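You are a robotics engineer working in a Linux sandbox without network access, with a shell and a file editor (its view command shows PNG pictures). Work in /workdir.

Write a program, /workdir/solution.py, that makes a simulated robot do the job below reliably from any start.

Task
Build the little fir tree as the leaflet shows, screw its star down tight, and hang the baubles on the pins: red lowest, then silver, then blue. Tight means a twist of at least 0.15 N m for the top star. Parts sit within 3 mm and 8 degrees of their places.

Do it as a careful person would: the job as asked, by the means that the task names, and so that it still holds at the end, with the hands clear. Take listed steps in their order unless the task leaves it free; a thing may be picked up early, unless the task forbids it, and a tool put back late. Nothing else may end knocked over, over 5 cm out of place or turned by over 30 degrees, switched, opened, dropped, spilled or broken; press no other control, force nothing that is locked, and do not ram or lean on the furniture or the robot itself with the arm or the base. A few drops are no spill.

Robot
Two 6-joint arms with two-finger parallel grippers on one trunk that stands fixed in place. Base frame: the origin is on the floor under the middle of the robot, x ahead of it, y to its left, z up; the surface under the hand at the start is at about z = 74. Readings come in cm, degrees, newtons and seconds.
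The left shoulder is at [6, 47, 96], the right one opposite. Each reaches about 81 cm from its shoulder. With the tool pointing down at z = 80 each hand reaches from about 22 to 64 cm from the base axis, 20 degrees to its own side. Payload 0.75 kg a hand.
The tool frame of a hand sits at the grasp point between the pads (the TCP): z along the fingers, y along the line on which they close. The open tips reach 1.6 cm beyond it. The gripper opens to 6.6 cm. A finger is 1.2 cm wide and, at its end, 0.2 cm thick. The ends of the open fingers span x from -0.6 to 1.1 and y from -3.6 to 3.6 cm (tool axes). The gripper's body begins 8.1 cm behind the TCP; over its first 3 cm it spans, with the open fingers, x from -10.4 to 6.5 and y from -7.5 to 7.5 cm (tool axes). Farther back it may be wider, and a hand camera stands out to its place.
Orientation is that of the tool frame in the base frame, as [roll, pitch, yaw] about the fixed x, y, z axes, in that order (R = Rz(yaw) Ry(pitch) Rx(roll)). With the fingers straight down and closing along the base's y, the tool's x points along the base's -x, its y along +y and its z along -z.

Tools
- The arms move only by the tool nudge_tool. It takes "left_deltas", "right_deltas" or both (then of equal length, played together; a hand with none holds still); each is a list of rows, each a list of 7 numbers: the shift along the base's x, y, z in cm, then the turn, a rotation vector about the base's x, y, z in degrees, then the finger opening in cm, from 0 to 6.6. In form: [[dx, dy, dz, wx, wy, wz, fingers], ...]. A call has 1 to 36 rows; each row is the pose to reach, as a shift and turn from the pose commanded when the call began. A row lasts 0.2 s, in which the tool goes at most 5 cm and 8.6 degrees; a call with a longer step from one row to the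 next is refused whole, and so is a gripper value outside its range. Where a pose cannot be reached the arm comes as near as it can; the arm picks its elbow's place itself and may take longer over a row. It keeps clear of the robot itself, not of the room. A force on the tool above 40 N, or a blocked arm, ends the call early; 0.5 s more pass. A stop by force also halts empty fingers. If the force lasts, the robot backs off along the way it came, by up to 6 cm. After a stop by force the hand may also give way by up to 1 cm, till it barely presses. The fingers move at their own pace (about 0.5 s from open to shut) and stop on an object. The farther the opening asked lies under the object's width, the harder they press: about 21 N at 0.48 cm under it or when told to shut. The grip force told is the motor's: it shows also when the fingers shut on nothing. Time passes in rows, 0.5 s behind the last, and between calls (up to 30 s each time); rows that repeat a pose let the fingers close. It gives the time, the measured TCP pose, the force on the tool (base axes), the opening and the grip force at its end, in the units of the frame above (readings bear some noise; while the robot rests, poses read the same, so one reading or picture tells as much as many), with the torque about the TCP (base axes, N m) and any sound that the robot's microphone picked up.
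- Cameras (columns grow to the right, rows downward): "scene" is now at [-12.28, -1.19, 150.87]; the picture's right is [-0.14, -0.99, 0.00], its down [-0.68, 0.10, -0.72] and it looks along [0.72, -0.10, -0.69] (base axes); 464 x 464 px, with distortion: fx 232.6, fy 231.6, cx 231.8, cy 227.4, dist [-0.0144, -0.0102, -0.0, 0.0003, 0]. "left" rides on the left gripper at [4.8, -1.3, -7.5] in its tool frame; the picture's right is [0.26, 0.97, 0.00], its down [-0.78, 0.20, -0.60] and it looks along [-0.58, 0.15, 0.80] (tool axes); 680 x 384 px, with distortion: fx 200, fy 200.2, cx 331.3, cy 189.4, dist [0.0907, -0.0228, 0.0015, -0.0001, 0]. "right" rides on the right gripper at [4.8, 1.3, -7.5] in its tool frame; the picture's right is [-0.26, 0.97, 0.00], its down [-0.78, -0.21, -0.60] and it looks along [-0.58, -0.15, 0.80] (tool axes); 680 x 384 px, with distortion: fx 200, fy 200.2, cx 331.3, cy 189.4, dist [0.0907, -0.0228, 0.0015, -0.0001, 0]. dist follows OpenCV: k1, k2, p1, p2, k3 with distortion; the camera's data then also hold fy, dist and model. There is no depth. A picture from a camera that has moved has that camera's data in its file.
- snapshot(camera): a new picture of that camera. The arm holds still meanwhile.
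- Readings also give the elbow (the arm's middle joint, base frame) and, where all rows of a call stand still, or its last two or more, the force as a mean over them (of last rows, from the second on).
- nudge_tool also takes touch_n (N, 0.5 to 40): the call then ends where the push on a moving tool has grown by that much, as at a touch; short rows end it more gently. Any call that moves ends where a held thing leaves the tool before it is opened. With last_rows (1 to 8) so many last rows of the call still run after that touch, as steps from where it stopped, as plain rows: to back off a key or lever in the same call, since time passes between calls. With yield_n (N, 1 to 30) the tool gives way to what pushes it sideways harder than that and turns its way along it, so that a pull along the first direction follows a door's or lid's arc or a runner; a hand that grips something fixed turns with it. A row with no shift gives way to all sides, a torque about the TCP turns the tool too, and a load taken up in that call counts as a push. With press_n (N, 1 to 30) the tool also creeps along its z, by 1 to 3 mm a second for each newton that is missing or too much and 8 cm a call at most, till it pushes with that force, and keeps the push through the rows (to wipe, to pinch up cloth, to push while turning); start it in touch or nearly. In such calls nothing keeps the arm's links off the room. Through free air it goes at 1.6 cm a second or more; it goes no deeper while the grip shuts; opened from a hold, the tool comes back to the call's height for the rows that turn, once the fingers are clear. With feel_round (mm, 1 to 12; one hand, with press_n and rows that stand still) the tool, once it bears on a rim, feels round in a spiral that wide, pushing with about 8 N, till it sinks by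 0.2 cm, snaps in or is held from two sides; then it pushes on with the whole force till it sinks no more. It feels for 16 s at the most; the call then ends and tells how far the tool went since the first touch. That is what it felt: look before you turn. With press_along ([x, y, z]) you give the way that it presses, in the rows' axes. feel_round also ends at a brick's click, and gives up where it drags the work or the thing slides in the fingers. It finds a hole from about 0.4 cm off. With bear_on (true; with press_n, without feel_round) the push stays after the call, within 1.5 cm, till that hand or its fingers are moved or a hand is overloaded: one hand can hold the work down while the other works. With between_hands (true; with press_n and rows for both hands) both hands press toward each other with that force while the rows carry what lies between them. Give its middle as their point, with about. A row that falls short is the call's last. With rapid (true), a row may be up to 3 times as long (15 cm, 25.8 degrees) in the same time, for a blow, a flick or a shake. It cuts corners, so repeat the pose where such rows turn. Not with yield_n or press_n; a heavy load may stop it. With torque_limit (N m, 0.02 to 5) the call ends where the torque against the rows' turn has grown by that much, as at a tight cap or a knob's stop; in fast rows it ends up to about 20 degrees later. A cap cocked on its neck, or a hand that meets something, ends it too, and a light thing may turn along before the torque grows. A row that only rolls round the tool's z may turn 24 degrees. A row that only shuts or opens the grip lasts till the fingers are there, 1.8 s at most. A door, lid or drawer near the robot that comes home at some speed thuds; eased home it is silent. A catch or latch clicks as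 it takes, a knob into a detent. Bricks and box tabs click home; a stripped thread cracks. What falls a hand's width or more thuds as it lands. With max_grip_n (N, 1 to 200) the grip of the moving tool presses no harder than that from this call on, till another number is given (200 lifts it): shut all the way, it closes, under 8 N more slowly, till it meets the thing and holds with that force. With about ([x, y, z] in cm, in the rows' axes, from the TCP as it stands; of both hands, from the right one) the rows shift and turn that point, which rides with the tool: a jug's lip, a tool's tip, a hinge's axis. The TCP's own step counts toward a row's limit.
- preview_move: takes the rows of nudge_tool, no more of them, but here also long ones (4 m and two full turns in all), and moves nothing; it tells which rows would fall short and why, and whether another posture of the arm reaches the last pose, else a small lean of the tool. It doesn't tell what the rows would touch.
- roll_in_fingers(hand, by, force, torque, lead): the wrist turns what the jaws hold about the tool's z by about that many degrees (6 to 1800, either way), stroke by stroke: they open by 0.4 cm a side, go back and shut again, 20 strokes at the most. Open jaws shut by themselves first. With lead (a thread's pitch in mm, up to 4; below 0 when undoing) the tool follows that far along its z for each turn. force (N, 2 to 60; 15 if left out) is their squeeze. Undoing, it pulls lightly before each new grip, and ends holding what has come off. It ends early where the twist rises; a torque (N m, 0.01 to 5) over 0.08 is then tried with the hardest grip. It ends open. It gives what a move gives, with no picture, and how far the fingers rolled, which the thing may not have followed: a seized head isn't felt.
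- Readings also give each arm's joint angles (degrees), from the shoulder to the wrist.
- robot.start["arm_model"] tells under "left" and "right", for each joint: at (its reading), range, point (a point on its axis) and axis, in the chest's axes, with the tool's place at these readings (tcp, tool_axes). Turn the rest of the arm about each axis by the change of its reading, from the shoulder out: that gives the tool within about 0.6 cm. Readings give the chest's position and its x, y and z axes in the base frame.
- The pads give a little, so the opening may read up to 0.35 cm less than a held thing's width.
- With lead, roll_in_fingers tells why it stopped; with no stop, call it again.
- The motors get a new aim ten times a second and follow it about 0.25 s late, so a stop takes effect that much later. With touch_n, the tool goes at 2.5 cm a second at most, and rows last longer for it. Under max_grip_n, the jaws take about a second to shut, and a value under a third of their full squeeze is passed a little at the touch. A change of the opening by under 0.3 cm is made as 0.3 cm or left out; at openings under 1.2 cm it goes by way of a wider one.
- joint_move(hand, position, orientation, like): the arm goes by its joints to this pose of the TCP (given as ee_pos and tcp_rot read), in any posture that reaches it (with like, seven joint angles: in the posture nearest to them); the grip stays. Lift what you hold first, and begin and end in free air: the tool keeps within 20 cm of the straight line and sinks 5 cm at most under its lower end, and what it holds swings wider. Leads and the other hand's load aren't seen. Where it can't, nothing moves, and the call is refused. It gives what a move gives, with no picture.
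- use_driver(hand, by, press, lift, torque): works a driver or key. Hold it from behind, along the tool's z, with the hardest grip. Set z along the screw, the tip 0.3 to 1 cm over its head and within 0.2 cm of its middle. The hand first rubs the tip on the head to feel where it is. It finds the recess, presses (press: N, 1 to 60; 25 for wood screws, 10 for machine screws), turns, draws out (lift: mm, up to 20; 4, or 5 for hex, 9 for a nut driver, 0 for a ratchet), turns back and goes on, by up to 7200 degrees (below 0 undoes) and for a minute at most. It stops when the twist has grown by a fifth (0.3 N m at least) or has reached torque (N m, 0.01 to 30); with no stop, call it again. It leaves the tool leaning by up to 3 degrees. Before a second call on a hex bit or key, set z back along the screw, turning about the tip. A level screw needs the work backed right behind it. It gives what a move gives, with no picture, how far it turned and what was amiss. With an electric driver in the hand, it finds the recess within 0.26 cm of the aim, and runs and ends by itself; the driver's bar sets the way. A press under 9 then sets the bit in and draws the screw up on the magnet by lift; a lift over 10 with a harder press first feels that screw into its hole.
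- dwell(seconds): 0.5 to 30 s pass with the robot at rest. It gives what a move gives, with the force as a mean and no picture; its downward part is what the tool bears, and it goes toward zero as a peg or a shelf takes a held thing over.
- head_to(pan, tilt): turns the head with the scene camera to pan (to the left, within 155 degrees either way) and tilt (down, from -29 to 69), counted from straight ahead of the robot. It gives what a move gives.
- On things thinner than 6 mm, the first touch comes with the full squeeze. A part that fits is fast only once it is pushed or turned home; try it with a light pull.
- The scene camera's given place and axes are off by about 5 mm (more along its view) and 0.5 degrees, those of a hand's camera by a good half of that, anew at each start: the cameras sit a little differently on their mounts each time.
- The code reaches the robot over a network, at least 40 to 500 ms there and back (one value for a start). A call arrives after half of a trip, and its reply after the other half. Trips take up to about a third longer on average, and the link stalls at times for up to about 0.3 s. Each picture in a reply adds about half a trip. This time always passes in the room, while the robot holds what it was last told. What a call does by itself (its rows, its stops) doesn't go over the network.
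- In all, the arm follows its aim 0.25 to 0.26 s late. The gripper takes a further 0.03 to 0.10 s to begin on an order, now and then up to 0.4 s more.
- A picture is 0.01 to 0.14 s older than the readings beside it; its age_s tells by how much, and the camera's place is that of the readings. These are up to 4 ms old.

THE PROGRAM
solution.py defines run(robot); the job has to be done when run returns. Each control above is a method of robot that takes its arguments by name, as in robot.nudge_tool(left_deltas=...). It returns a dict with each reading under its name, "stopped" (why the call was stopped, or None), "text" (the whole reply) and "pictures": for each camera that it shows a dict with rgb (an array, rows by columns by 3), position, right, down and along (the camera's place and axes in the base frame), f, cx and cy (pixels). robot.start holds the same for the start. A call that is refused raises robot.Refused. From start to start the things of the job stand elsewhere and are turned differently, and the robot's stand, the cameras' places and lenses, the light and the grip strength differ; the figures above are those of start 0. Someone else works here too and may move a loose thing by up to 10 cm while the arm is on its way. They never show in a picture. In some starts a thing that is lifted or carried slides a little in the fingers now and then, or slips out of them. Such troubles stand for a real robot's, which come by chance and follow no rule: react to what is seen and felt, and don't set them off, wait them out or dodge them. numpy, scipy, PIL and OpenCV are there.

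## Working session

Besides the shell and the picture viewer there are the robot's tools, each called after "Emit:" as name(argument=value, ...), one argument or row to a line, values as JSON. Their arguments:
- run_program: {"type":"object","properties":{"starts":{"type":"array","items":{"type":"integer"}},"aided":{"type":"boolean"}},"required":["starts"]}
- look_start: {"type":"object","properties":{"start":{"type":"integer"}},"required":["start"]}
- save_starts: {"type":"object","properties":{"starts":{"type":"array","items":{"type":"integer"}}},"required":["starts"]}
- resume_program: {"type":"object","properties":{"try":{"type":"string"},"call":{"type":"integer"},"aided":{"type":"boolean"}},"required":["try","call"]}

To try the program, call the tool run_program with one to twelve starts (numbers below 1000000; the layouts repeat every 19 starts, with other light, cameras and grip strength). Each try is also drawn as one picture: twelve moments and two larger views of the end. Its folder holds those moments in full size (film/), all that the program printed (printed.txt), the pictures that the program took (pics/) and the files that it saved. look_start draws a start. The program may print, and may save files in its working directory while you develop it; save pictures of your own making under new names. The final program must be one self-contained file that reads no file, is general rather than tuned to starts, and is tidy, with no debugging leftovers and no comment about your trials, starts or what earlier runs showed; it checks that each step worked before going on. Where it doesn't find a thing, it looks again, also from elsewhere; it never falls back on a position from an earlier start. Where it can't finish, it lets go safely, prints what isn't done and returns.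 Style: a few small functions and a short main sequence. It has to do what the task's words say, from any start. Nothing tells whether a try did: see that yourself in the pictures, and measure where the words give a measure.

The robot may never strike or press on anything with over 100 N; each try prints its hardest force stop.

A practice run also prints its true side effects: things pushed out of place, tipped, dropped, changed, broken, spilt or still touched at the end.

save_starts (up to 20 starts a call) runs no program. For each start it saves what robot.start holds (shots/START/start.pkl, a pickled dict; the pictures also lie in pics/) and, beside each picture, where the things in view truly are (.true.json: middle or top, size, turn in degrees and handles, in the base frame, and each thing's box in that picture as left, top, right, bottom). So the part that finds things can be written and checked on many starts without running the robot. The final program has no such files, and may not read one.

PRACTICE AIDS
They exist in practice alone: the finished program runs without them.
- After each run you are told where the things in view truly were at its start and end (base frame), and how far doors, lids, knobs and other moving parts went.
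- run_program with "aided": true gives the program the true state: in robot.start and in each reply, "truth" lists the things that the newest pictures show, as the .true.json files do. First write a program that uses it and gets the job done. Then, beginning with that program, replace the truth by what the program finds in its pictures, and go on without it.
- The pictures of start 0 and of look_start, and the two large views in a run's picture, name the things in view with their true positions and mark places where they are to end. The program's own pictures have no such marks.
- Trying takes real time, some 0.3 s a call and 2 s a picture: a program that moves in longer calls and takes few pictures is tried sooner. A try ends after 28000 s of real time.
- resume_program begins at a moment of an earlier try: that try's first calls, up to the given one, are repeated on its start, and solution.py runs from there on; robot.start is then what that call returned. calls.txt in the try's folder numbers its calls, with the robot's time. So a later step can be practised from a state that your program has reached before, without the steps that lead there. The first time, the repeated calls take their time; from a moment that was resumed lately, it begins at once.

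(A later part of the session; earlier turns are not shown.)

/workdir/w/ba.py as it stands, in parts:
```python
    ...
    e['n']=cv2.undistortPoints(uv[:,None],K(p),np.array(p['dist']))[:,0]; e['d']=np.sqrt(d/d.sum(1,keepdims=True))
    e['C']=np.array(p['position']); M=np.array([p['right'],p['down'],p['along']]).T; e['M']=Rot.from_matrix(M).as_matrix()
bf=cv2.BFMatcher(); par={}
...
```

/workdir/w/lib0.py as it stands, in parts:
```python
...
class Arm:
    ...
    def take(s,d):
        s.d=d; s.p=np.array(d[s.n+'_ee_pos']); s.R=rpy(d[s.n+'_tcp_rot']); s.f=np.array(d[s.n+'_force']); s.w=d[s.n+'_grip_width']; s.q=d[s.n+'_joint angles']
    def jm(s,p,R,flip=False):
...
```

```bash
mkdir -p /workdir/w/src; cd /workdir; cat > w/src/10_core.py <<'E'
"""Builds the fir tree, screws its star down and hangs the baubles.

The arms first calibrate themselves from their own pictures. From then on all
poses are true ones: 4x4 matrices in the base frame, in cm and degrees.
"""
import itertools
import warnings

import cv2
import numpy as np
from scipy import ndimage
from scipy.optimize import least_squares
from scipy.spatial import ConvexHull
from scipy.spatial.transform import Rotation

X, Y, Z = np.eye(3)
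OPEN = 6.6


class Trouble(Exception):
    """A step did not work."""


# ---------------------------------------------------------------- geometry

def unit(v):
    return v / (np.linalg.norm(v, axis=-1, keepdims=True) + 1e-12)


def length(v):
    return np.linalg.norm(v, axis=-1)


def angle(a, b):
    return np.degrees(np.arccos(np.clip((unit(a) * unit(b)).sum(-1), -1, 1)))


def heading(v):
    return np.degrees(np.arctan2(v[..., 1], v[..., 0]))


def wrap(degrees, period=360):
    return (degrees + period / 2) % period - period / 2


def shift(v):
    pose = np.zeros(np.shape(v)[:-1] + (4, 4)) + np.eye(4)
    pose[..., :3, 3] = v
    return pose


def turn(vector):
    """The pose that turns by a rotation vector."""
    pose = shift(np.zeros(np.shape(vector)))
    matrix = Rotation.from_rotvec(np.reshape(vector, (-1, 3)), degrees=True).as_matrix()
    pose[..., :3, :3] = matrix.reshape(pose.shape[:-2] + (3, 3))
    return pose


def spin(axis, degrees):
    """The pose that turns about the x (0), y (1) or z (2) axis."""
    radians = np.radians(degrees)
    pose = np.zeros(np.shape(degrees) + (4, 4)) + np.eye(4)
    i, j = (axis + 1) % 3, (axis + 2) % 3
    pose[..., i, i] = pose[..., j, j] = np.cos(radians)
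    pose[..., j, i], pose[..., i, j] = np.sin(radians), -np.sin(radians)
    return pose


def place(pose):
    return pose[..., :3, 3]


def rotation_of(pose):
    return Rotation.from_matrix(pose[..., :3, :3]).as_rotvec(degrees=True)


def inverse(pose):
    return np.linalg.inv(pose)


def carry(pose, points):
    return points @ np.swapaxes(pose[..., :3, :3], -1, -2) + place(pose)[..., None, :]


def moved(pose, by):
    """The pose shifted by by[:3] and turned about its own origin by by[3:]."""
    by = np.asarray(by, float)
    return shift(place(pose) + by[..., :3]) @ turn(by[..., 3:]) @ shift(-place(pose)) @ pose


def difference(pose, origin):
    """What `moved` needs to take origin to pose."""
    return np.r_[place(pose) - place(origin), rotation_of(pose @ inverse(origin))]


def pointing(towards, pitch, roll=0.0):
    """A tool heading `towards`, `pitch` below level, with its camera on the near side."""
    return spin(2, towards) @ spin(1, 90.0 + np.asarray(pitch)) @ spin(2, roll)


def upright(position, yaw=0.0):
    return shift(position) @ spin(2, yaw)


def circle(radius, z, count=24):
    a = np.linspace(0, 2 * np.pi, count, endpoint=False)
    return np.c_[radius * np.cos(a), radius * np.sin(a), np.full(count, float(z))]


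def grid(*axes):
    return np.stack(np.meshgrid(*axes, indexing='ij'), -1).reshape(-1, len(axes))


# -------------------------------------------------------------------- arms

class Arm:
    """One arm. Joint vectors are motor readings; `offsets` make them true angles."""

    UPPER, FORE, HAND, BEND = 30.59, 30.0, 19.97, 11.31
    LOW = np.array([-170, -60, 24, -160, 14, -168])
    HIGH = np.array([170, 66, 172, 160, 120, 168])

    def __init__(self, robot, side):
        self.robot, self.side = robot, side
        self.sign = 1 if side == 'left' else -1
        waist = robot.start['arm_model'][side]['point'][1]
        self.shoulder = np.add(waist, robot.start['chest position'])
        self.offsets = np.zeros(6)
        self.take(robot.start)
        self.aim = self.reading
        self.goal = self.joints
        self.opening = OPEN
        self.given_mount = inverse(self.reading) @ camera_pose(robot.start['pictures'][side])
        self.mount = self.given_mount

    def forward(self, q):
        q = np.moveaxis(np.asarray(q, float), -1, 0)
        elbow = shift(self.shoulder) @ spin(2, -self.sign * q[0]) @ spin(1, q[1] + self.BEND) @ shift(self.UPPER * Z)
        wrist = elbow @ spin(1, q[2] - self.BEND) @ shift(self.FORE * Z) @ spin(2, -self.sign * q[3])
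        return wrist @ spin(1, q[4]) @ spin(2, -self.sign * q[5]) @ shift(self.HAND * Z)

    def backward(self, pose):
        wrist = place(pose) - self.HAND * pose[..., :3, 2] - self.shoulder
        span, waist = length(wrist), heading(wrist)
        a, b = self.UPPER, self.FORE
        elbow = np.degrees(np.arccos(np.clip((span ** 2 - a * a - b * b) / (2 * a * b), -1, 1)))
        lift = np.degrees(np.arccos(np.clip((span ** 2 + a * a - b * b) / (2 * a * span), -1, 1)))
        lean = angle(wrist, Z) - lift
        m = spin(1, -lean - elbow) @ spin(2, -waist) @ pose
        twist, roll = heading(m[..., :3, 2]), heading(m[..., 2, :3] * [-1, 1, 1])
        return np.stack([-self.sign * waist, lean - self.BEND, elbow + self.BEND,
                         -self.sign * twist, angle(m[..., :3, 2], Z), -self.sign * roll], -1)

    def pose_at(self, q):
        return self.forward(q + self.offsets)

    def solve(self, pose):
        return self.backward(pose) - self.offsets

    def slack(self, pose):
        """Degrees left to the nearest joint limit; negative where out of reach."""
        q = self.solve(pose)
        return np.minimum(q - self.LOW, self.HIGH - q).min(-1)

    def bearing(self, point):
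        return heading(point - self.shoulder)

    @property
    def pose(self):
        return self.pose_at(self.joints)

    def take(self, reply):
        side = self.side
        self.reading = shift(reply[side + '_ee_pos'])
        self.reading[:3, :3] = Rotation.from_euler('xyz', reply[side + '_tcp_rot'], degrees=True).as_matrix()
        self.joints = self.backward(self.reading)
        self.force = np.array(reply[side + '_force'])
        self.torque = np.array(reply[side + '_torque'])
        self.width = reply[side + '_grip_width']

    def command(self, q, travel):
        """The joint aim that makes up for sag, and for friction against `travel`."""
        reach = length((place(self.forward(q) @ shift(-self.HAND * Z)) - self.shoulder)[:2])
        sag = np.array([0, 0.026 * reach, 0.35, 0, 0.05, 0])
        friction = np.array([0.14, 0.0175 * reach, 0.3, 0.18, 0.24, 0.12])
        return q - sag + friction * np.clip(travel / 0.1, -1, 1)

    def rows(self, path):
        """nudge_tool rows along a list of joint vectors."""
        rows, last, travel = [], self.joints, np.zeros(6)
        for q in path:
            if np.any(q != last):
                travel = q - last
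            rows.append([*difference(self.forward(self.command(q, travel)), self.aim), self.opening])
            last = q
        return np.array(rows).tolist()

    def follow(self, path, **options):
        """Runs along a list of joint vectors; returns why it stopped early, or None."""
        for first in range(0, len(path), 36):
            piece = path[first:first + 36]
            rows = self.rows(piece)
            reply = self.robot.nudge_tool(**{self.side + '_deltas': rows}, **options)
            self.finish(reply, piece, rows)
            if reply['stopped']:
                return reply['stopped']
        return None

    def finish(self, reply, path, rows):
        self.take(reply)
        self.aim, self.goal = moved(self.aim, rows[-1][:6]), path[-1]
        if reply['stopped'] or f'{self.side} hand out of reach' in reply['text']:
            self.anchor()

    def anchor(self):
        """Restarts the commanded pose from the measured one."""
        self.aim, self.goal = self.reading, self.joints

    def joint_path(self, q, speed=1.0, count=1):
        start = self.goal
        poses = self.forward(start + np.linspace(0, 1, 21)[:, None] * (q - start))
        steps = np.abs([difference(b, a) for a, b in zip(poses, poses[1:])])
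        rows = 20 * max(length(steps[:, :3]).max() / 3.2, length(steps[:, 3:]).max() / 5.8) / speed
        count = max(count, int(np.ceil(rows)))
        return [start + (q - start) * (k + 1) / count for k in range(count)]

    def line_path(self, poses, step=2.0):
        path, start = [], self.pose_at(self.goal)
        for pose in poses:
            by = difference(pose, start)
            count = max(1, int(np.ceil(max(length(by[:3]) / step, length(by[3:]) / min(5.5, 4 * step)))))
            path += [self.solve(moved(start, by * (k + 1) / count)) for k in range(count)]
            start = pose
        return path

    def line(self, *poses, step=2.0, **options):
        return self.follow(self.line_path(poses, step), **options)

    def swing(self, pose, speed=1.0):
        return self.follow(self.joint_path(self.solve(pose), speed))

    def grip(self, opening, **options):
        self.opening = float(np.clip(opening, 0, OPEN))
        rows = [[0.0] * 6 + [self.opening]] * 2
        self.take(self.robot.nudge_tool(**{self.side + '_deltas': rows}, **options))

    def look(self):
        return View(self.robot.snapshot(camera=self.side)['pictures'][self.side], self)


def camera_pose(picture):
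    axes = np.array([picture['right'], picture['down'], picture['along']]).T
    pose = shift(picture['position'])
    pose[:3, :3] = Rotation.from_matrix(axes).as_matrix()
    return pose


def swing_together(arms, poses):
    targets = [arm.solve(pose) for arm, pose in zip(arms, poses)]
    count = max(len(arm.joint_path(q)) for arm, q in zip(arms, targets))
    paths = [arm.joint_path(q, count=count) for arm, q in zip(arms, targets)]
    for first in range(0, count, 36):
        pieces = [path[first:first + 36] for path in paths]
        rows = [arm.rows(piece) for arm, piece in zip(arms, pieces)]
        reply = arms[0].robot.nudge_tool(**{arm.side + '_deltas': r for arm, r in zip(arms, rows)})
        for arm, piece, r in zip(arms, pieces, rows):
            arm.finish(reply, piece, r)


E
cat > w/src/20_view.py <<'E'
# ---------------------------------------------------------------- pictures

class View:
    """A hand camera's picture and where it was taken from."""

    def __init__(self, picture, arm):
        self.arm, self.rgb = arm, np.asarray(picture['rgb'], np.uint8)
        self.focal = np.array([picture['f'], picture['fy']])
        self.centre = np.array([picture['cx'], picture['cy']])
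        self.distortion = np.array(picture['dist'], float)
        self.joints = arm.backward(camera_pose(picture) @ inverse(arm.given_mount))
        self.width = arm.width
        self.locate()

    def locate(self):
        self.tool = self.arm.pose_at(self.joints)
        self.pose = self.tool @ self.arm.mount
        self.eye = place(self.pose)

    def project(self, points):
        local = (points - self.eye) @ self.pose[:3, :3]
        flat = local[..., :2] / np.maximum(local[..., 2:], 1e-3)
        r2 = (flat ** 2).sum(-1, keepdims=True)
        k1, k2, p1, p2, k3 = self.distortion
        inner = np.minimum(r2, 3.2)
        pixels = flat * (1 + inner * (k1 + inner * (k2 + inner * k3)) + 2 * (flat @ [p2, p1])[..., None]) + r2 * [p2, p1]
        return np.where(r2 < 3.2, pixels * self.focal + self.centre, -1000.0)

    def rays(self, pixels):
        """Directions of pixels in the camera's own frame."""
        flat = cv2.undistortPoints(((pixels - self.centre) / self.focal)[:, None], np.eye(3), self.distortion)
        return unit(np.c_[flat[:, 0], np.ones(len(pixels))])


# ------------------------------------------------------------- calibration

def match_features(views):
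    """Pairs of sightings of one spot: two view numbers and two rays each."""
    sift = cv2.SIFT_create(1500, contrastThreshold=0.01, enable_precise_upscale=True)
    found = []
    for view in views:
        grey = cv2.cvtColor(view.rgb, cv2.COLOR_RGB2GRAY)
        spots, codes = sift.detectAndCompute(grey, view.clear.astype(np.uint8))
        codes = np.sqrt(codes / codes.sum(1, keepdims=True))
        found.append((view.rays(np.array([spot.pt for spot in spots])), codes))
    pairs = []
    for i, j in itertools.combinations(range(len(views)), 2):
        (rays_i, codes_i), (rays_j, codes_j) = found[i], found[j]
        gap = 1 - codes_i @ codes_j.T
        best, two = gap.argmin(1), np.partition(gap, 1, axis=1)[:, :2]
        keep = (two[:, 0] < 0.6 * two[:, 1]) & (gap.argmin(0)[best] == np.arange(len(best)))
        if keep.sum() >= 8:
            pairs.append(np.c_[np.tile([i, j], (keep.sum(), 1)), rays_i[keep], rays_j[best[keep]]])
    return np.concatenate(pairs)


def sight_lines(views, pairs):
    poses = np.array([view.pose for view in views])
    first, second = poses[pairs[:, 0].astype(int)], poses[pairs[:, 1].astype(int)]
    return (place(first), np.einsum('nij,nj->ni', first[:, :3, :3], pairs[:, 2:5]),
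            place(second), np.einsum('nij,nj->ni', second[:, :3, :3], pairs[:, 5:8]))


def miss(views, pairs):
    """By how many degrees each pair's lines of sight miss one another."""
    eye_a, a, eye_b, b = sight_lines(views, pairs)
    across_a, across_b = np.cross(eye_b - eye_a, a), np.cross(eye_b - eye_a, b)
    return np.degrees((across_a * b).sum(1) / np.hypot(length(across_a), length(across_b)))


def calibrate(arms, views):
    """Finds the joint offsets and camera mounts that make the pictures agree."""
    pairs = match_features(views)
    spread = np.tile([1.5, 0.7, 0.7, 3, 3, 3] + [0.3] * 6, 2)

    def apply(x):
        for arm, values in zip(arms, x.reshape(2, 12)):
            arm.offsets, arm.mount = values[:6], moved(arm.given_mount, values[6:])
        for view in views:
            view.locate()
        return miss(views, pairs)

    x = np.zeros(24)
    for scale in np.geomspace(3, 0.1, 10).tolist() + [0.1] * 6:
        errors = apply(x)
        slopes = np.array([(apply(x + step) - errors) / 0.01 for step in 0.01 * np.eye(24)]).T
        weights = 1 / (1 + (errors / scale) ** 2) ** 2 / 0.3 ** 2
        x = x - np.linalg.solve(slopes.T @ (slopes * weights[:, None]) + np.diag(spread ** -2),
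                                slopes.T @ (weights * errors) + x / spread ** 2)
    return pairs[np.abs(apply(x)) < 0.2]


E
cat > w/t.py <<'E'
import pickle,time,glob,sys
for f in ('10_core','20_view'): exec(open(f'w/src/{f}.py').read())
np.set_printoptions(precision=2, suppress=True, linewidth=200)
class Fake: pass
for s in (1,3,8):
    rb=Fake(); rb.start=pickle.load(open(f'shots/{s}/start.pkl','rb'))
    log=[e for e in pickle.load(open(f'runs/010_start{s}/cal.pkl','rb')) if e['tag']=='r']
    for sub in (slice(0,None,1),slice(0,None,2),slice(1,None,2)):
        arms=[Arm(rb,'left'),Arm(rb,'right')]; A={a.side:a for a in arms}
        views=[View(e['pic'],A[e['arm']]) for e in log[sub]]
        for a in arms:
            g=np.array([cv2.cvtColor(e['pic']['rgb'],cv2.COLOR_RGB2GRAY) for e in log if e['arm']==a.side])
            m=cv2.dilate((np.percentile(g,70,axis=0)<75).astype(np.uint8),np.ones((9,9)))==0
            for v in views:
                if v.arm is a: v.clear=m
        t=time.time(); p=calibrate(arms,views)
        print(s,len(views),len(p),'%.1fs'%(time.time()-t),'med %.3f'%np.median(abs(miss(views,p))),*[(a.offsets,place(a.mount)-place(a.given_mount)) for a in arms])
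E
python3 w/t.py | sed 's/array//g'
```

```text
1 52 32104 14.4s med 0.039 (([ 0.04,  0.23, -0.02,  0.02, -0.5 , -2.09]), ([-0.52,  0.36,  0.29])) (([ 1.55,  0.77, -0.75, -4.33, -0.26,  2.56]), ([ 0.2 , -0.14, -0.3 ]))
1 26 10812 4.7s med 0.035 (([ 0.05,  0.31, -0.01,  0.02, -0.56, -2.03]), ([-0.54,  0.31,  0.33])) (([ 1.47,  0.74, -0.45, -4.3 , -0.53,  2.49]), ([ 0.17, -0.14, -0.28]))
1 26 5445 4.1s med 0.040 (([ 0.  ,  0.16, -0.  , -0.02, -0.43, -2.14]), ([-0.49,  0.38,  0.29])) (([ 1.57,  0.8 , -0.81, -4.31, -0.3 ,  2.56]), ([ 0.16, -0.09, -0.33]))
3 52 20347 12.2s med 0.040 (([ 1.52, -0.1 , -0.45, -3.51,  1.27, -1.86]), ([ 0.02,  0.24, -0.04])) (([ 0.3 , -0.41, -0.08, -1.11,  2.28,  1.52]), ([-0.06, -0.06,  0.1 ]))
3 26 5942 4.2s med 0.036 (([ 1.52, -0.12, -0.37, -3.52,  1.22, -1.77]), ([-0.02,  0.16,  0.06])) (([ 0.29, -0.35, -0.05, -1.12,  2.22,  1.47]), ([-0.1 , -0.07,  0.14]))
3 26 4327 4.2s med 0.038 (([ 1.41, -0.03, -0.47, -3.45,  1.2 , -1.91]), ([-0.01,  0.28, -0.07])) (([ 0.18, -0.34, -0.04, -1.03,  2.08,  1.42]), ([-0.1 , -0.02,  0.06]))
8 52 34273 14.4s med 0.040 (([ 2.75,  0.45, -0.71, -4.46, -3.05,  1.05]), ([-0.39,  0.43, -0.07])) (([-1.44,  0.25, -0.64,  0.28,  2.68, -1.75]), ([-0.17,  0.14, -0.11]))
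8 26 10622 4.7s med 0.036 (([ 2.76,  0.49, -0.68, -4.48, -3.15,  1.14]), ([-0.49,  0.35, -0.09])) (([-1.51,  0.27, -0.42,  0.28,  2.45, -1.74]), ([-0.17,  0.1 , -0.14]))
8 26 6374 4.3s med 0.042 (([ 2.71,  0.44, -0.72, -4.4 , -2.85,  0.98]), ([-0.25,  0.38,  0.08])) (([-1.32,  0.27, -0.65,  0.3 ,  2.67, -1.82]), ([-0.19,  0.13, -0.07]))
```

```bash
cd /workdir; cat > w/design.py <<'E'
import pickle,time,glob,sys
for f in ('10_core','20_view'): exec(open(f'w/src/{f}.py').read())
np.set_printoptions(precision=2, suppress=True, linewidth=200)
class Fake: pass
rb=Fake(); rb.start=pickle.load(open('shots/8/start.pkl','rb'))
A=Arm(rb,'right'); v=View(rb.start['pictures']['right'],A); mask=cv2.imread('w/mask.png',0)>0
rng=np.random.default_rng(0)
G=np.c_[grid(np.arange(22,73,2.5),np.arange(-53,-2,2.5))]; G=np.c_[G,np.full(len(G),75.7)]
F=np.r_[np.c_[rng.uniform(0,1,50),rng.uniform(-17,22,50)]@np.array([[13,0,26],[0,1,0]])+[68,0,75], np.c_[rng.uniform(28,64,25),rng.uniform(-45,-10,25),np.full(25,75.)]]
def seen(P):
    uv=np.rint(v.project(P)).astype(int); ok=(uv[:,0]>8)&(uv[:,0]<672)&(uv[:,1]>8)&(uv[:,1]<376); ok[ok]=mask[uv[ok,1],uv[ok,0]]; return ok
def setx(x): A.offsets=x[:6]; A.mount=moved(A.given_mount,x[6:]); v.locate()
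C=[]
while len(C)<1200:
    p=np.array([rng.uniform(24,60),rng.uniform(-50,-20),rng.uniform(87,94)]).round(); h=5*round((A.bearing(p)+rng.uniform(-110,110))/5); pi=5*round(rng.uniform(65,120)/5)
    T=shift(p)@pointing(h,pi); q=A.backward(T); setx(np.zeros(12))
    if A.slack(T)<8 or abs(q[3])>100: continue
    if carry(T,np.array([[-10.4,0,-11],[0,7.5,-9],[0,-7.5,-9],[0,0,-20.]]))[:,1].max()>-12: continue
    v.joints=q; v.locate(); d=v.eye-G
    cov=seen(G)*np.clip((36-length(d))/12,0,1)*np.clip((58-angle(d,Z))/15,0,1)
    ok=seen(F); u0=v.project(F); J=np.zeros((len(F),2,12)); JX=np.stack([(v.project(F+e*.01)-u0)/.01 for e in np.eye(3)],-1)
    for k in range(12): setx(np.eye(12)[k]*.01); J[:,:,k]=(v.project(F)-u0)/.01
    J*=ok[:,None,None]/0.7; JX*=ok[:,None,None]/0.7
    C.append(dict(p=(*p,h,pi),q=q,cov=cov,H=np.einsum('nai,naj->ij',J,J),B=np.einsum('nai,naj->nij',J,JX),D=np.einsum('nai,naj->nij',JX,JX)))
W=[];setx(np.zeros(12))
for p in ([35,-30,77],[55,-25,77],[36,-3,95],[33,-10,82],[60,-40,77]):
    for h in (-50,0,50):
        q=A.backward(shift(p)@pointing(A.bearing(np.array(p))+h,70)); W.append(np.array([(place(A.forward(q+e*.01))-place(A.forward(q)))/.01 for e in np.eye(6)]).T)
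W=np.array(W); sp=np.array([0.01,0.7,0.7,3,3,3]+[0.3]*6)
def score(S):
    H=sum(C[i]['H'] for i in S); B=sum(C[i]['B'] for i in S); D=sum(C[i]['D'] for i in S)+np.eye(3)*1e-4
    Cv=np.linalg.inv(H-np.einsum('nij,njk,nlk->il',B,np.linalg.inv(D),B)+np.diag(sp**-2.))
    e=np.sqrt(np.einsum('nij,jk,nik->n',W,Cv[:6,:6],W).mean()+np.trace(Cv[6:9,6:9]))
    c=sum(C[i]['cov'] for i in S); return e*3+np.exp(-c/1.3).mean()*6,e,np.percentile(c,[0,5,25,50])
S=list(rng.choice(len(C),14))
for it in range(3):
    for k in range(14): S[k]=min(range(len(C)),key=lambda i:score(S[:k]+[i]+S[k+1:])[0])
    print(score(S))
D=np.array([[len(A.joint_path(C[j]['q'])) for j in S if (setattr(A,'goal',C[i]['q']) or 1)] for i in S])
best=None
for t in range(300):
    o=list(rng.permutation(14)); c=lambda o:sum(D[a,b] for a,b in zip(o,o[1:]))
    for r in range(3):
        for a,b in itertools.combinations(range(15),2):
            n=o[:a]+o[a:b][::-1]+o[b:]
            if c(n)<c(o): o=n
    if best is None or c(o)<c(best): best=o
print(c(best),[tuple(int(x) for x in C[S[k]]['p']) for k in best])
for k in best: print(C[S[k]]['q'].round())
E
time python3 w/design.py
```

```text
(np.float64(1.2140938647918662), np.float64(0.08330056250739713), array([0.  , 0.59, 2.25, 3.21]))
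(np.float64(1.1967427549945686), np.float64(0.07559475060393084), array([0.  , 0.66, 2.03, 3.27]))
(np.float64(1.1967427549945686), np.float64(0.07559475060393084), array([0.  , 0.66, 2.03, 3.27]))
110 [(57, -33, 88, -40, 110), (55, -26, 88, -85, 120), (25, -21, 88, -45, 120), (36, -20, 89, -30, 115), (37, -42, 88, -35, 120), (25, -49, 94, 5, 70), (30, -22, 91, 35, 90), (54, -23, 89, 70, 95), (57, -26, 88, 100, 110), (59, -25, 90, 130, 120), (41, -20, 90, 145, 70), (57, -46, 88, 105, 100), (46, -49, 90, 95, 85), (28, -39, 87, 90, 120)]
[10. 52. 44. 15. 97. 50.]
[13. 38. 73. 32. 68. 85.]
[ 36.   7. 124.  35.  59.  60.]
[31. 23. 95. 23. 76. 53.]
[ -1.  18. 108.  16.  80.  27.]
[-12. -43. 151.   7.  53. -20.]
[ 46.   5. 114.  -0.  61.  11.]
[ 28.  44.  54.  -3.  85. -42.]
[ 29.  51.  45. -19.  91. -70.]
[ 32.  46.  54. -31.  77. -91.]
[  30.   27.   85.   18.   77. -121.]
[  5.  34.  74. -11.  70. -97.]
[  -5.   15.  102.    5.   64. -103.]
[ 39.   3. 133. -25.  67. -36.]
real	0m20.200s
user	0m20.250s
sys	0m0.086s
```

```bash
cd /workdir && ls -la . w w/src && cat w/src/10_core.py
```

```text
.:
total 40
drwxr-xr-x  7 agent agent 4096 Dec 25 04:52 .
drwxr-xr-x 22 root  root  4096 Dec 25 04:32 ..
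drwxr-xr-x  2 agent agent 4096 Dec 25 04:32 pics
drwxr-xr-x 15 agent agent 4096 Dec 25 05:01 runs
drwxr-xr-x 21 agent agent 4096 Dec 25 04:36 shots
-rw-r--r--  1 agent agent 4839 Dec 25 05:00 solution.py
drwxr-xr-x  3 agent agent 4096 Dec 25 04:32 start0
drwxr-xr-x  3 agent agent 4096 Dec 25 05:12 w

w:
total 160876
drwxr-xr-x 3 agent agent     4096 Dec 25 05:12 .
drwxr-xr-x 7 agent agent     4096 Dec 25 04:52 ..
-rw-r--r-- 1 agent agent  1366869 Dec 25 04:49 a.png
-rw-r--r-- 1 agent agent     4188 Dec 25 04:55 ba.py
-rw-r--r-- 1 agent agent 54442201 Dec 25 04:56 ba_010_start1.pkl
-rw-r--r-- 1 agent agent 54321535 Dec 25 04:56 ba_010_start3.pkl
-rw-r--r-- 1 agent agent 54540514 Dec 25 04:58 ba_010_start8.pkl
-rw-r--r-- 1 agent agent     3193 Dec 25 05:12 design.py
-rw-r--r-- 1 agent agent     1538 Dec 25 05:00 e1.py
-rw-r--r-- 1 agent agent     2473 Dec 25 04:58 fitm.py
-rw-r--r-- 1 agent agent     1935 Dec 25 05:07 fitm2.py
-rw-r--r-- 1 agent agent     3301 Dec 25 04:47 lib0.py
-rw-r--r-- 1 agent agent     2941 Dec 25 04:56 mask.png
-rw-r--r-- 1 agent agent      690 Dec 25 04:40 sheet.py
drwxr-xr-x 2 agent agent     4096 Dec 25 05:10 src
-rw-r--r-- 1 agent agent     1061 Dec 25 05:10 t.py
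-rw-r--r-- 1 agent agent      692 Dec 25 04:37 truth.py

w/src:
total 28
drwxr-xr-x 2 agent agent 4096 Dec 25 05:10 .
drwxr-xr-x 3 agent agent 4096 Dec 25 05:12 ..
-rw-r--r-- 1 agent agent 9946 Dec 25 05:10 10_core.py
-rw-r--r-- 1 agent agent 4185 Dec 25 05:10 20_view.py
"""Builds the fir tree, screws its star down and hangs the baubles.

The arms first calibrate themselves from their own pictures. From then on all
poses are true ones: 4x4 matrices in the base frame, in cm and degrees.
"""
import itertools
import warnings

import cv2
import numpy as np
from scipy import ndimage
from scipy.optimize import least_squares
from scipy.spatial import ConvexHull
from scipy.spatial.transform import Rotation

X, Y, Z = np.eye(3)
OPEN = 6.6


class Trouble(Exception):
    """A step did not work."""


# ---------------------------------------------------------------- geometry

def unit(v):
    return v / (np.linalg.norm(v, axis=-1, keepdims=True) + 1e-12)


def length(v):
    return np.linalg.norm(v, axis=-1)


def angle(a, b):
    return np.degrees(np.arccos(np.clip((unit(a) * unit(b)).sum(-1), -1, 1)))


def heading(v):
    return np.degrees(np.arctan2(v[..., 1], v[..., 0]))


def wrap(degrees, period=360):
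    return (degrees + period / 2) % period - period / 2


def shift(v):
    pose = np.zeros(np.shape(v)[:-1] + (4, 4)) + np.eye(4)
    pose[..., :3, 3] = v
    return pose


def turn(vector):
    """The pose that turns by a rotation vector."""
    pose = shift(np.zeros(np.shape(vector)))
    matrix = Rotation.from_rotvec(np.reshape(vector, (-1, 3)), degrees=True).as_matrix()
    pose[..., :3, :3] = matrix.reshape(pose.shape[:-2] + (3, 3))
    return pose


def spin(axis, degrees):
    """The pose that turns about the x (0), y (1) or z (2) axis."""
    radians = np.radians(degrees)
    pose = np.zeros(np.shape(degrees) + (4, 4)) + np.eye(4)
    i, j = (axis + 1) % 3, (axis + 2) % 3
    pose[..., i, i] = pose[..., j, j] = np.cos(radians)
    pose[..., j, i], pose[..., i, j] = np.sin(radians), -np.sin(radians)
    return pose


def place(pose):
    return pose[..., :3, 3]


def rotation_of(pose):
    return Rotation.from_matrix(pose[..., :3, :3]).as_rotvec(degrees=True)


def inverse(pose):
    return np.linalg.inv(pose)


def carry(pose, points):
    return points @ np.swapaxes(pose[..., :3, :3], -1, -2) + place(pose)[..., None, :]


def moved(pose, by):
    """The pose shifted by by[:3] and turned about its own origin by by[3:]."""
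    by = np.asarray(by, float)
    return shift(place(pose) + by[..., :3]) @ turn(by[..., 3:]) @ shift(-place(pose)) @ pose


def difference(pose, origin):
    """What `moved` needs to take origin to pose."""
    return np.r_[place(pose) - place(origin), rotation_of(pose @ inverse(origin))]


def pointing(towards, pitch, roll=0.0):
    """A tool heading `towards`, `pitch` below level, with its camera on the near side."""
    return spin(2, towards) @ spin(1, 90.0 + np.asarray(pitch)) @ spin(2, roll)


def upright(position, yaw=0.0):
    return shift(position) @ spin(2, yaw)


def circle(radius, z, count=24):
    a = np.linspace(0, 2 * np.pi, count, endpoint=False)
    return np.c_[radius * np.cos(a), radius * np.sin(a), np.full(count, float(z))]


def grid(*axes):
    return np.stack(np.meshgrid(*axes, indexing='ij'), -1).reshape(-1, len(axes))


# -------------------------------------------------------------------- arms

class Arm:
    """One arm. Joint vectors are motor readings; `offsets` make them true angles."""

    UPPER, FORE, HAND, BEND = 30.59, 30.0, 19.97, 11.31
    LOW = np.array([-170, -60, 24, -160, 14, -168])
    HIGH = np.array([170, 66, 172, 160, 120, 168])

    def __init__(self, robot, side):
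        self.robot, self.side = robot, side
        self.sign = 1 if side == 'left' else -1
        waist = robot.start['arm_model'][side]['point'][1]
        self.shoulder = np.add(waist, robot.start['chest position'])
        self.offsets = np.zeros(6)
        self.take(robot.start)
        self.aim = self.reading
        self.goal = self.joints
        self.opening = OPEN
        self.given_mount = inverse(self.reading) @ camera_pose(robot.start['pictures'][side])
        self.mount = self.given_mount

    def forward(self, q):
        q = np.moveaxis(np.asarray(q, float), -1, 0)
        elbow = shift(self.shoulder) @ spin(2, -self.sign * q[0]) @ spin(1, q[1] + self.BEND) @ shift(self.UPPER * Z)
        wrist = elbow @ spin(1, q[2] - self.BEND) @ shift(self.FORE * Z) @ spin(2, -self.sign * q[3])
        return wrist @ spin(1, q[4]) @ spin(2, -self.sign * q[5]) @ shift(self.HAND * Z)

    def backward(self, pose):
        wrist = place(pose) - self.HAND * pose[..., :3, 2] - self.shoulder
        span, waist = length(wrist), heading(wrist)
        a, b = self.UPPER, self.FORE
        elbow = np.degrees(np.arccos(np.clip((span ** 2 - a * a - b * b) / (2 * a * b), -1, 1)))
        lift = np.degrees(np.arccos(np.clip((span ** 2 + a * a - b * b) / (2 * a * span), -1, 1)))
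        lean = angle(wrist, Z) - lift
        m = spin(1, -lean - elbow) @ spin(2, -waist) @ pose
        twist, roll = heading(m[..., :3, 2]), heading(m[..., 2, :3] * [-1, 1, 1])
        return np.stack([-self.sign * waist, lean - self.BEND, elbow + self.BEND,
                         -self.sign * twist, angle(m[..., :3, 2], Z), -self.sign * roll], -1)

    def pose_at(self, q):
        return self.forward(q + self.offsets)

    def solve(self, pose):
        return self.backward(pose) - self.offsets

    def slack(self, pose):
        """Degrees left to the nearest joint limit; negative where out of reach."""
        q = self.solve(pose)
        return np.minimum(q - self.LOW, self.HIGH - q).min(-1)

    def bearing(self, point):
        return heading(point - self.shoulder)

    @property
    def pose(self):
        return self.pose_at(self.joints)

    def take(self, reply):
        side = self.side
        self.reading = shift(reply[side + '_ee_pos'])
        self.reading[:3, :3] = Rotation.from_euler('xyz', reply[side + '_tcp_rot'], degrees=True).as_matrix()
        self.joints = self.backward(self.reading)
        self.force = np.array(reply[side + '_force'])
        self.torque = np.array(reply[side + '_torque'])
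        self.width = reply[side + '_grip_width']

    def command(self, q, travel):
        """The joint aim that makes up for sag, and for friction against `travel`."""
        reach = length((place(self.forward(q) @ shift(-self.HAND * Z)) - self.shoulder)[:2])
        sag = np.array([0, 0.026 * reach, 0.35, 0, 0.05, 0])
        friction = np.array([0.14, 0.0175 * reach, 0.3, 0.18, 0.24, 0.12])
        return q - sag + friction * np.clip(travel / 0.1, -1, 1)

    def rows(self, path):
        """nudge_tool rows along a list of joint vectors."""
        rows, last, travel = [], self.joints, np.zeros(6)
        for q in path:
            if np.any(q != last):
                travel = q - last
            rows.append([*difference(self.forward(self.command(q, travel)), self.aim), self.opening])
            last = q
        return np.array(rows).tolist()

    def follow(self, path, **options):
        """Runs along a list of joint vectors; returns why it stopped early, or None."""
        for first in range(0, len(path), 36):
            piece = path[first:first + 36]
            rows = self.rows(piece)
            reply = self.robot.nudge_tool(**{self.side + '_deltas': rows}, **options)
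            self.finish(reply, piece, rows)
            if reply['stopped']:
                return reply['stopped']
        return None

    def finish(self, reply, path, rows):
        self.take(reply)
        self.aim, self.goal = moved(self.aim, rows[-1][:6]), path[-1]
        if reply['stopped'] or f'{self.side} hand out of reach' in reply['text']:
            self.anchor()

    def anchor(self):
        """Restarts the commanded pose from the measured one."""
        self.aim, self.goal = self.reading, self.joints

    def joint_path(self, q, speed=1.0, count=1):
        start = self.goal
        poses = self.forward(start + np.linspace(0, 1, 21)[:, None] * (q - start))
        steps = np.abs([difference(b, a) for a, b in zip(poses, poses[1:])])
        rows = 20 * max(length(steps[:, :3]).max() / 3.2, length(steps[:, 3:]).max() / 5.8) / speed
        count = max(count, int(np.ceil(rows)))
        return [start + (q - start) * (k + 1) / count for k in range(count)]

    def line_path(self, poses, step=2.0):
        path, start = [], self.pose_at(self.goal)
        for pose in poses:
            by = difference(pose, start)
            count = max(1, int(np.ceil(max(length(by[:3]) / step, length(by[3:]) / min(5.5, 4 * step)))))
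            path += [self.solve(moved(start, by * (k + 1) / count)) for k in range(count)]
            start = pose
        return path

    def line(self, *poses, step=2.0, **options):
        return self.follow(self.line_path(poses, step), **options)

    def swing(self, pose, speed=1.0):
        return self.follow(self.joint_path(self.solve(pose), speed))

    def grip(self, opening, **options):
        self.opening = float(np.clip(opening, 0, OPEN))
        rows = [[0.0] * 6 + [self.opening]] * 2
        self.take(self.robot.nudge_tool(**{self.side + '_deltas': rows}, **options))

    def look(self):
        return View(self.robot.snapshot(camera=self.side)['pictures'][self.side], self)


def camera_pose(picture):
    axes = np.array([picture['right'], picture['down'], picture['along']]).T
    pose = shift(picture['position'])
    pose[:3, :3] = Rotation.from_matrix(axes).as_matrix()
    return pose


def swing_together(arms, poses):
    targets = [arm.solve(pose) for arm, pose in zip(arms, poses)]
    count = max(len(arm.joint_path(q)) for arm, q in zip(arms, targets))
    paths = [arm.joint_path(q, count=count) for arm, q in zip(arms, targets)]
    for first in range(0, count, 36):
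        pieces = [path[first:first + 36] for path in paths]
        rows = [arm.rows(piece) for arm, piece in zip(arms, pieces)]
        reply = arms[0].robot.nudge_tool(**{arm.side + '_deltas': r for arm, r in zip(arms, rows)})
        for arm, piece, r in zip(arms, pieces, rows):
            arm.finish(reply, piece, r)
```

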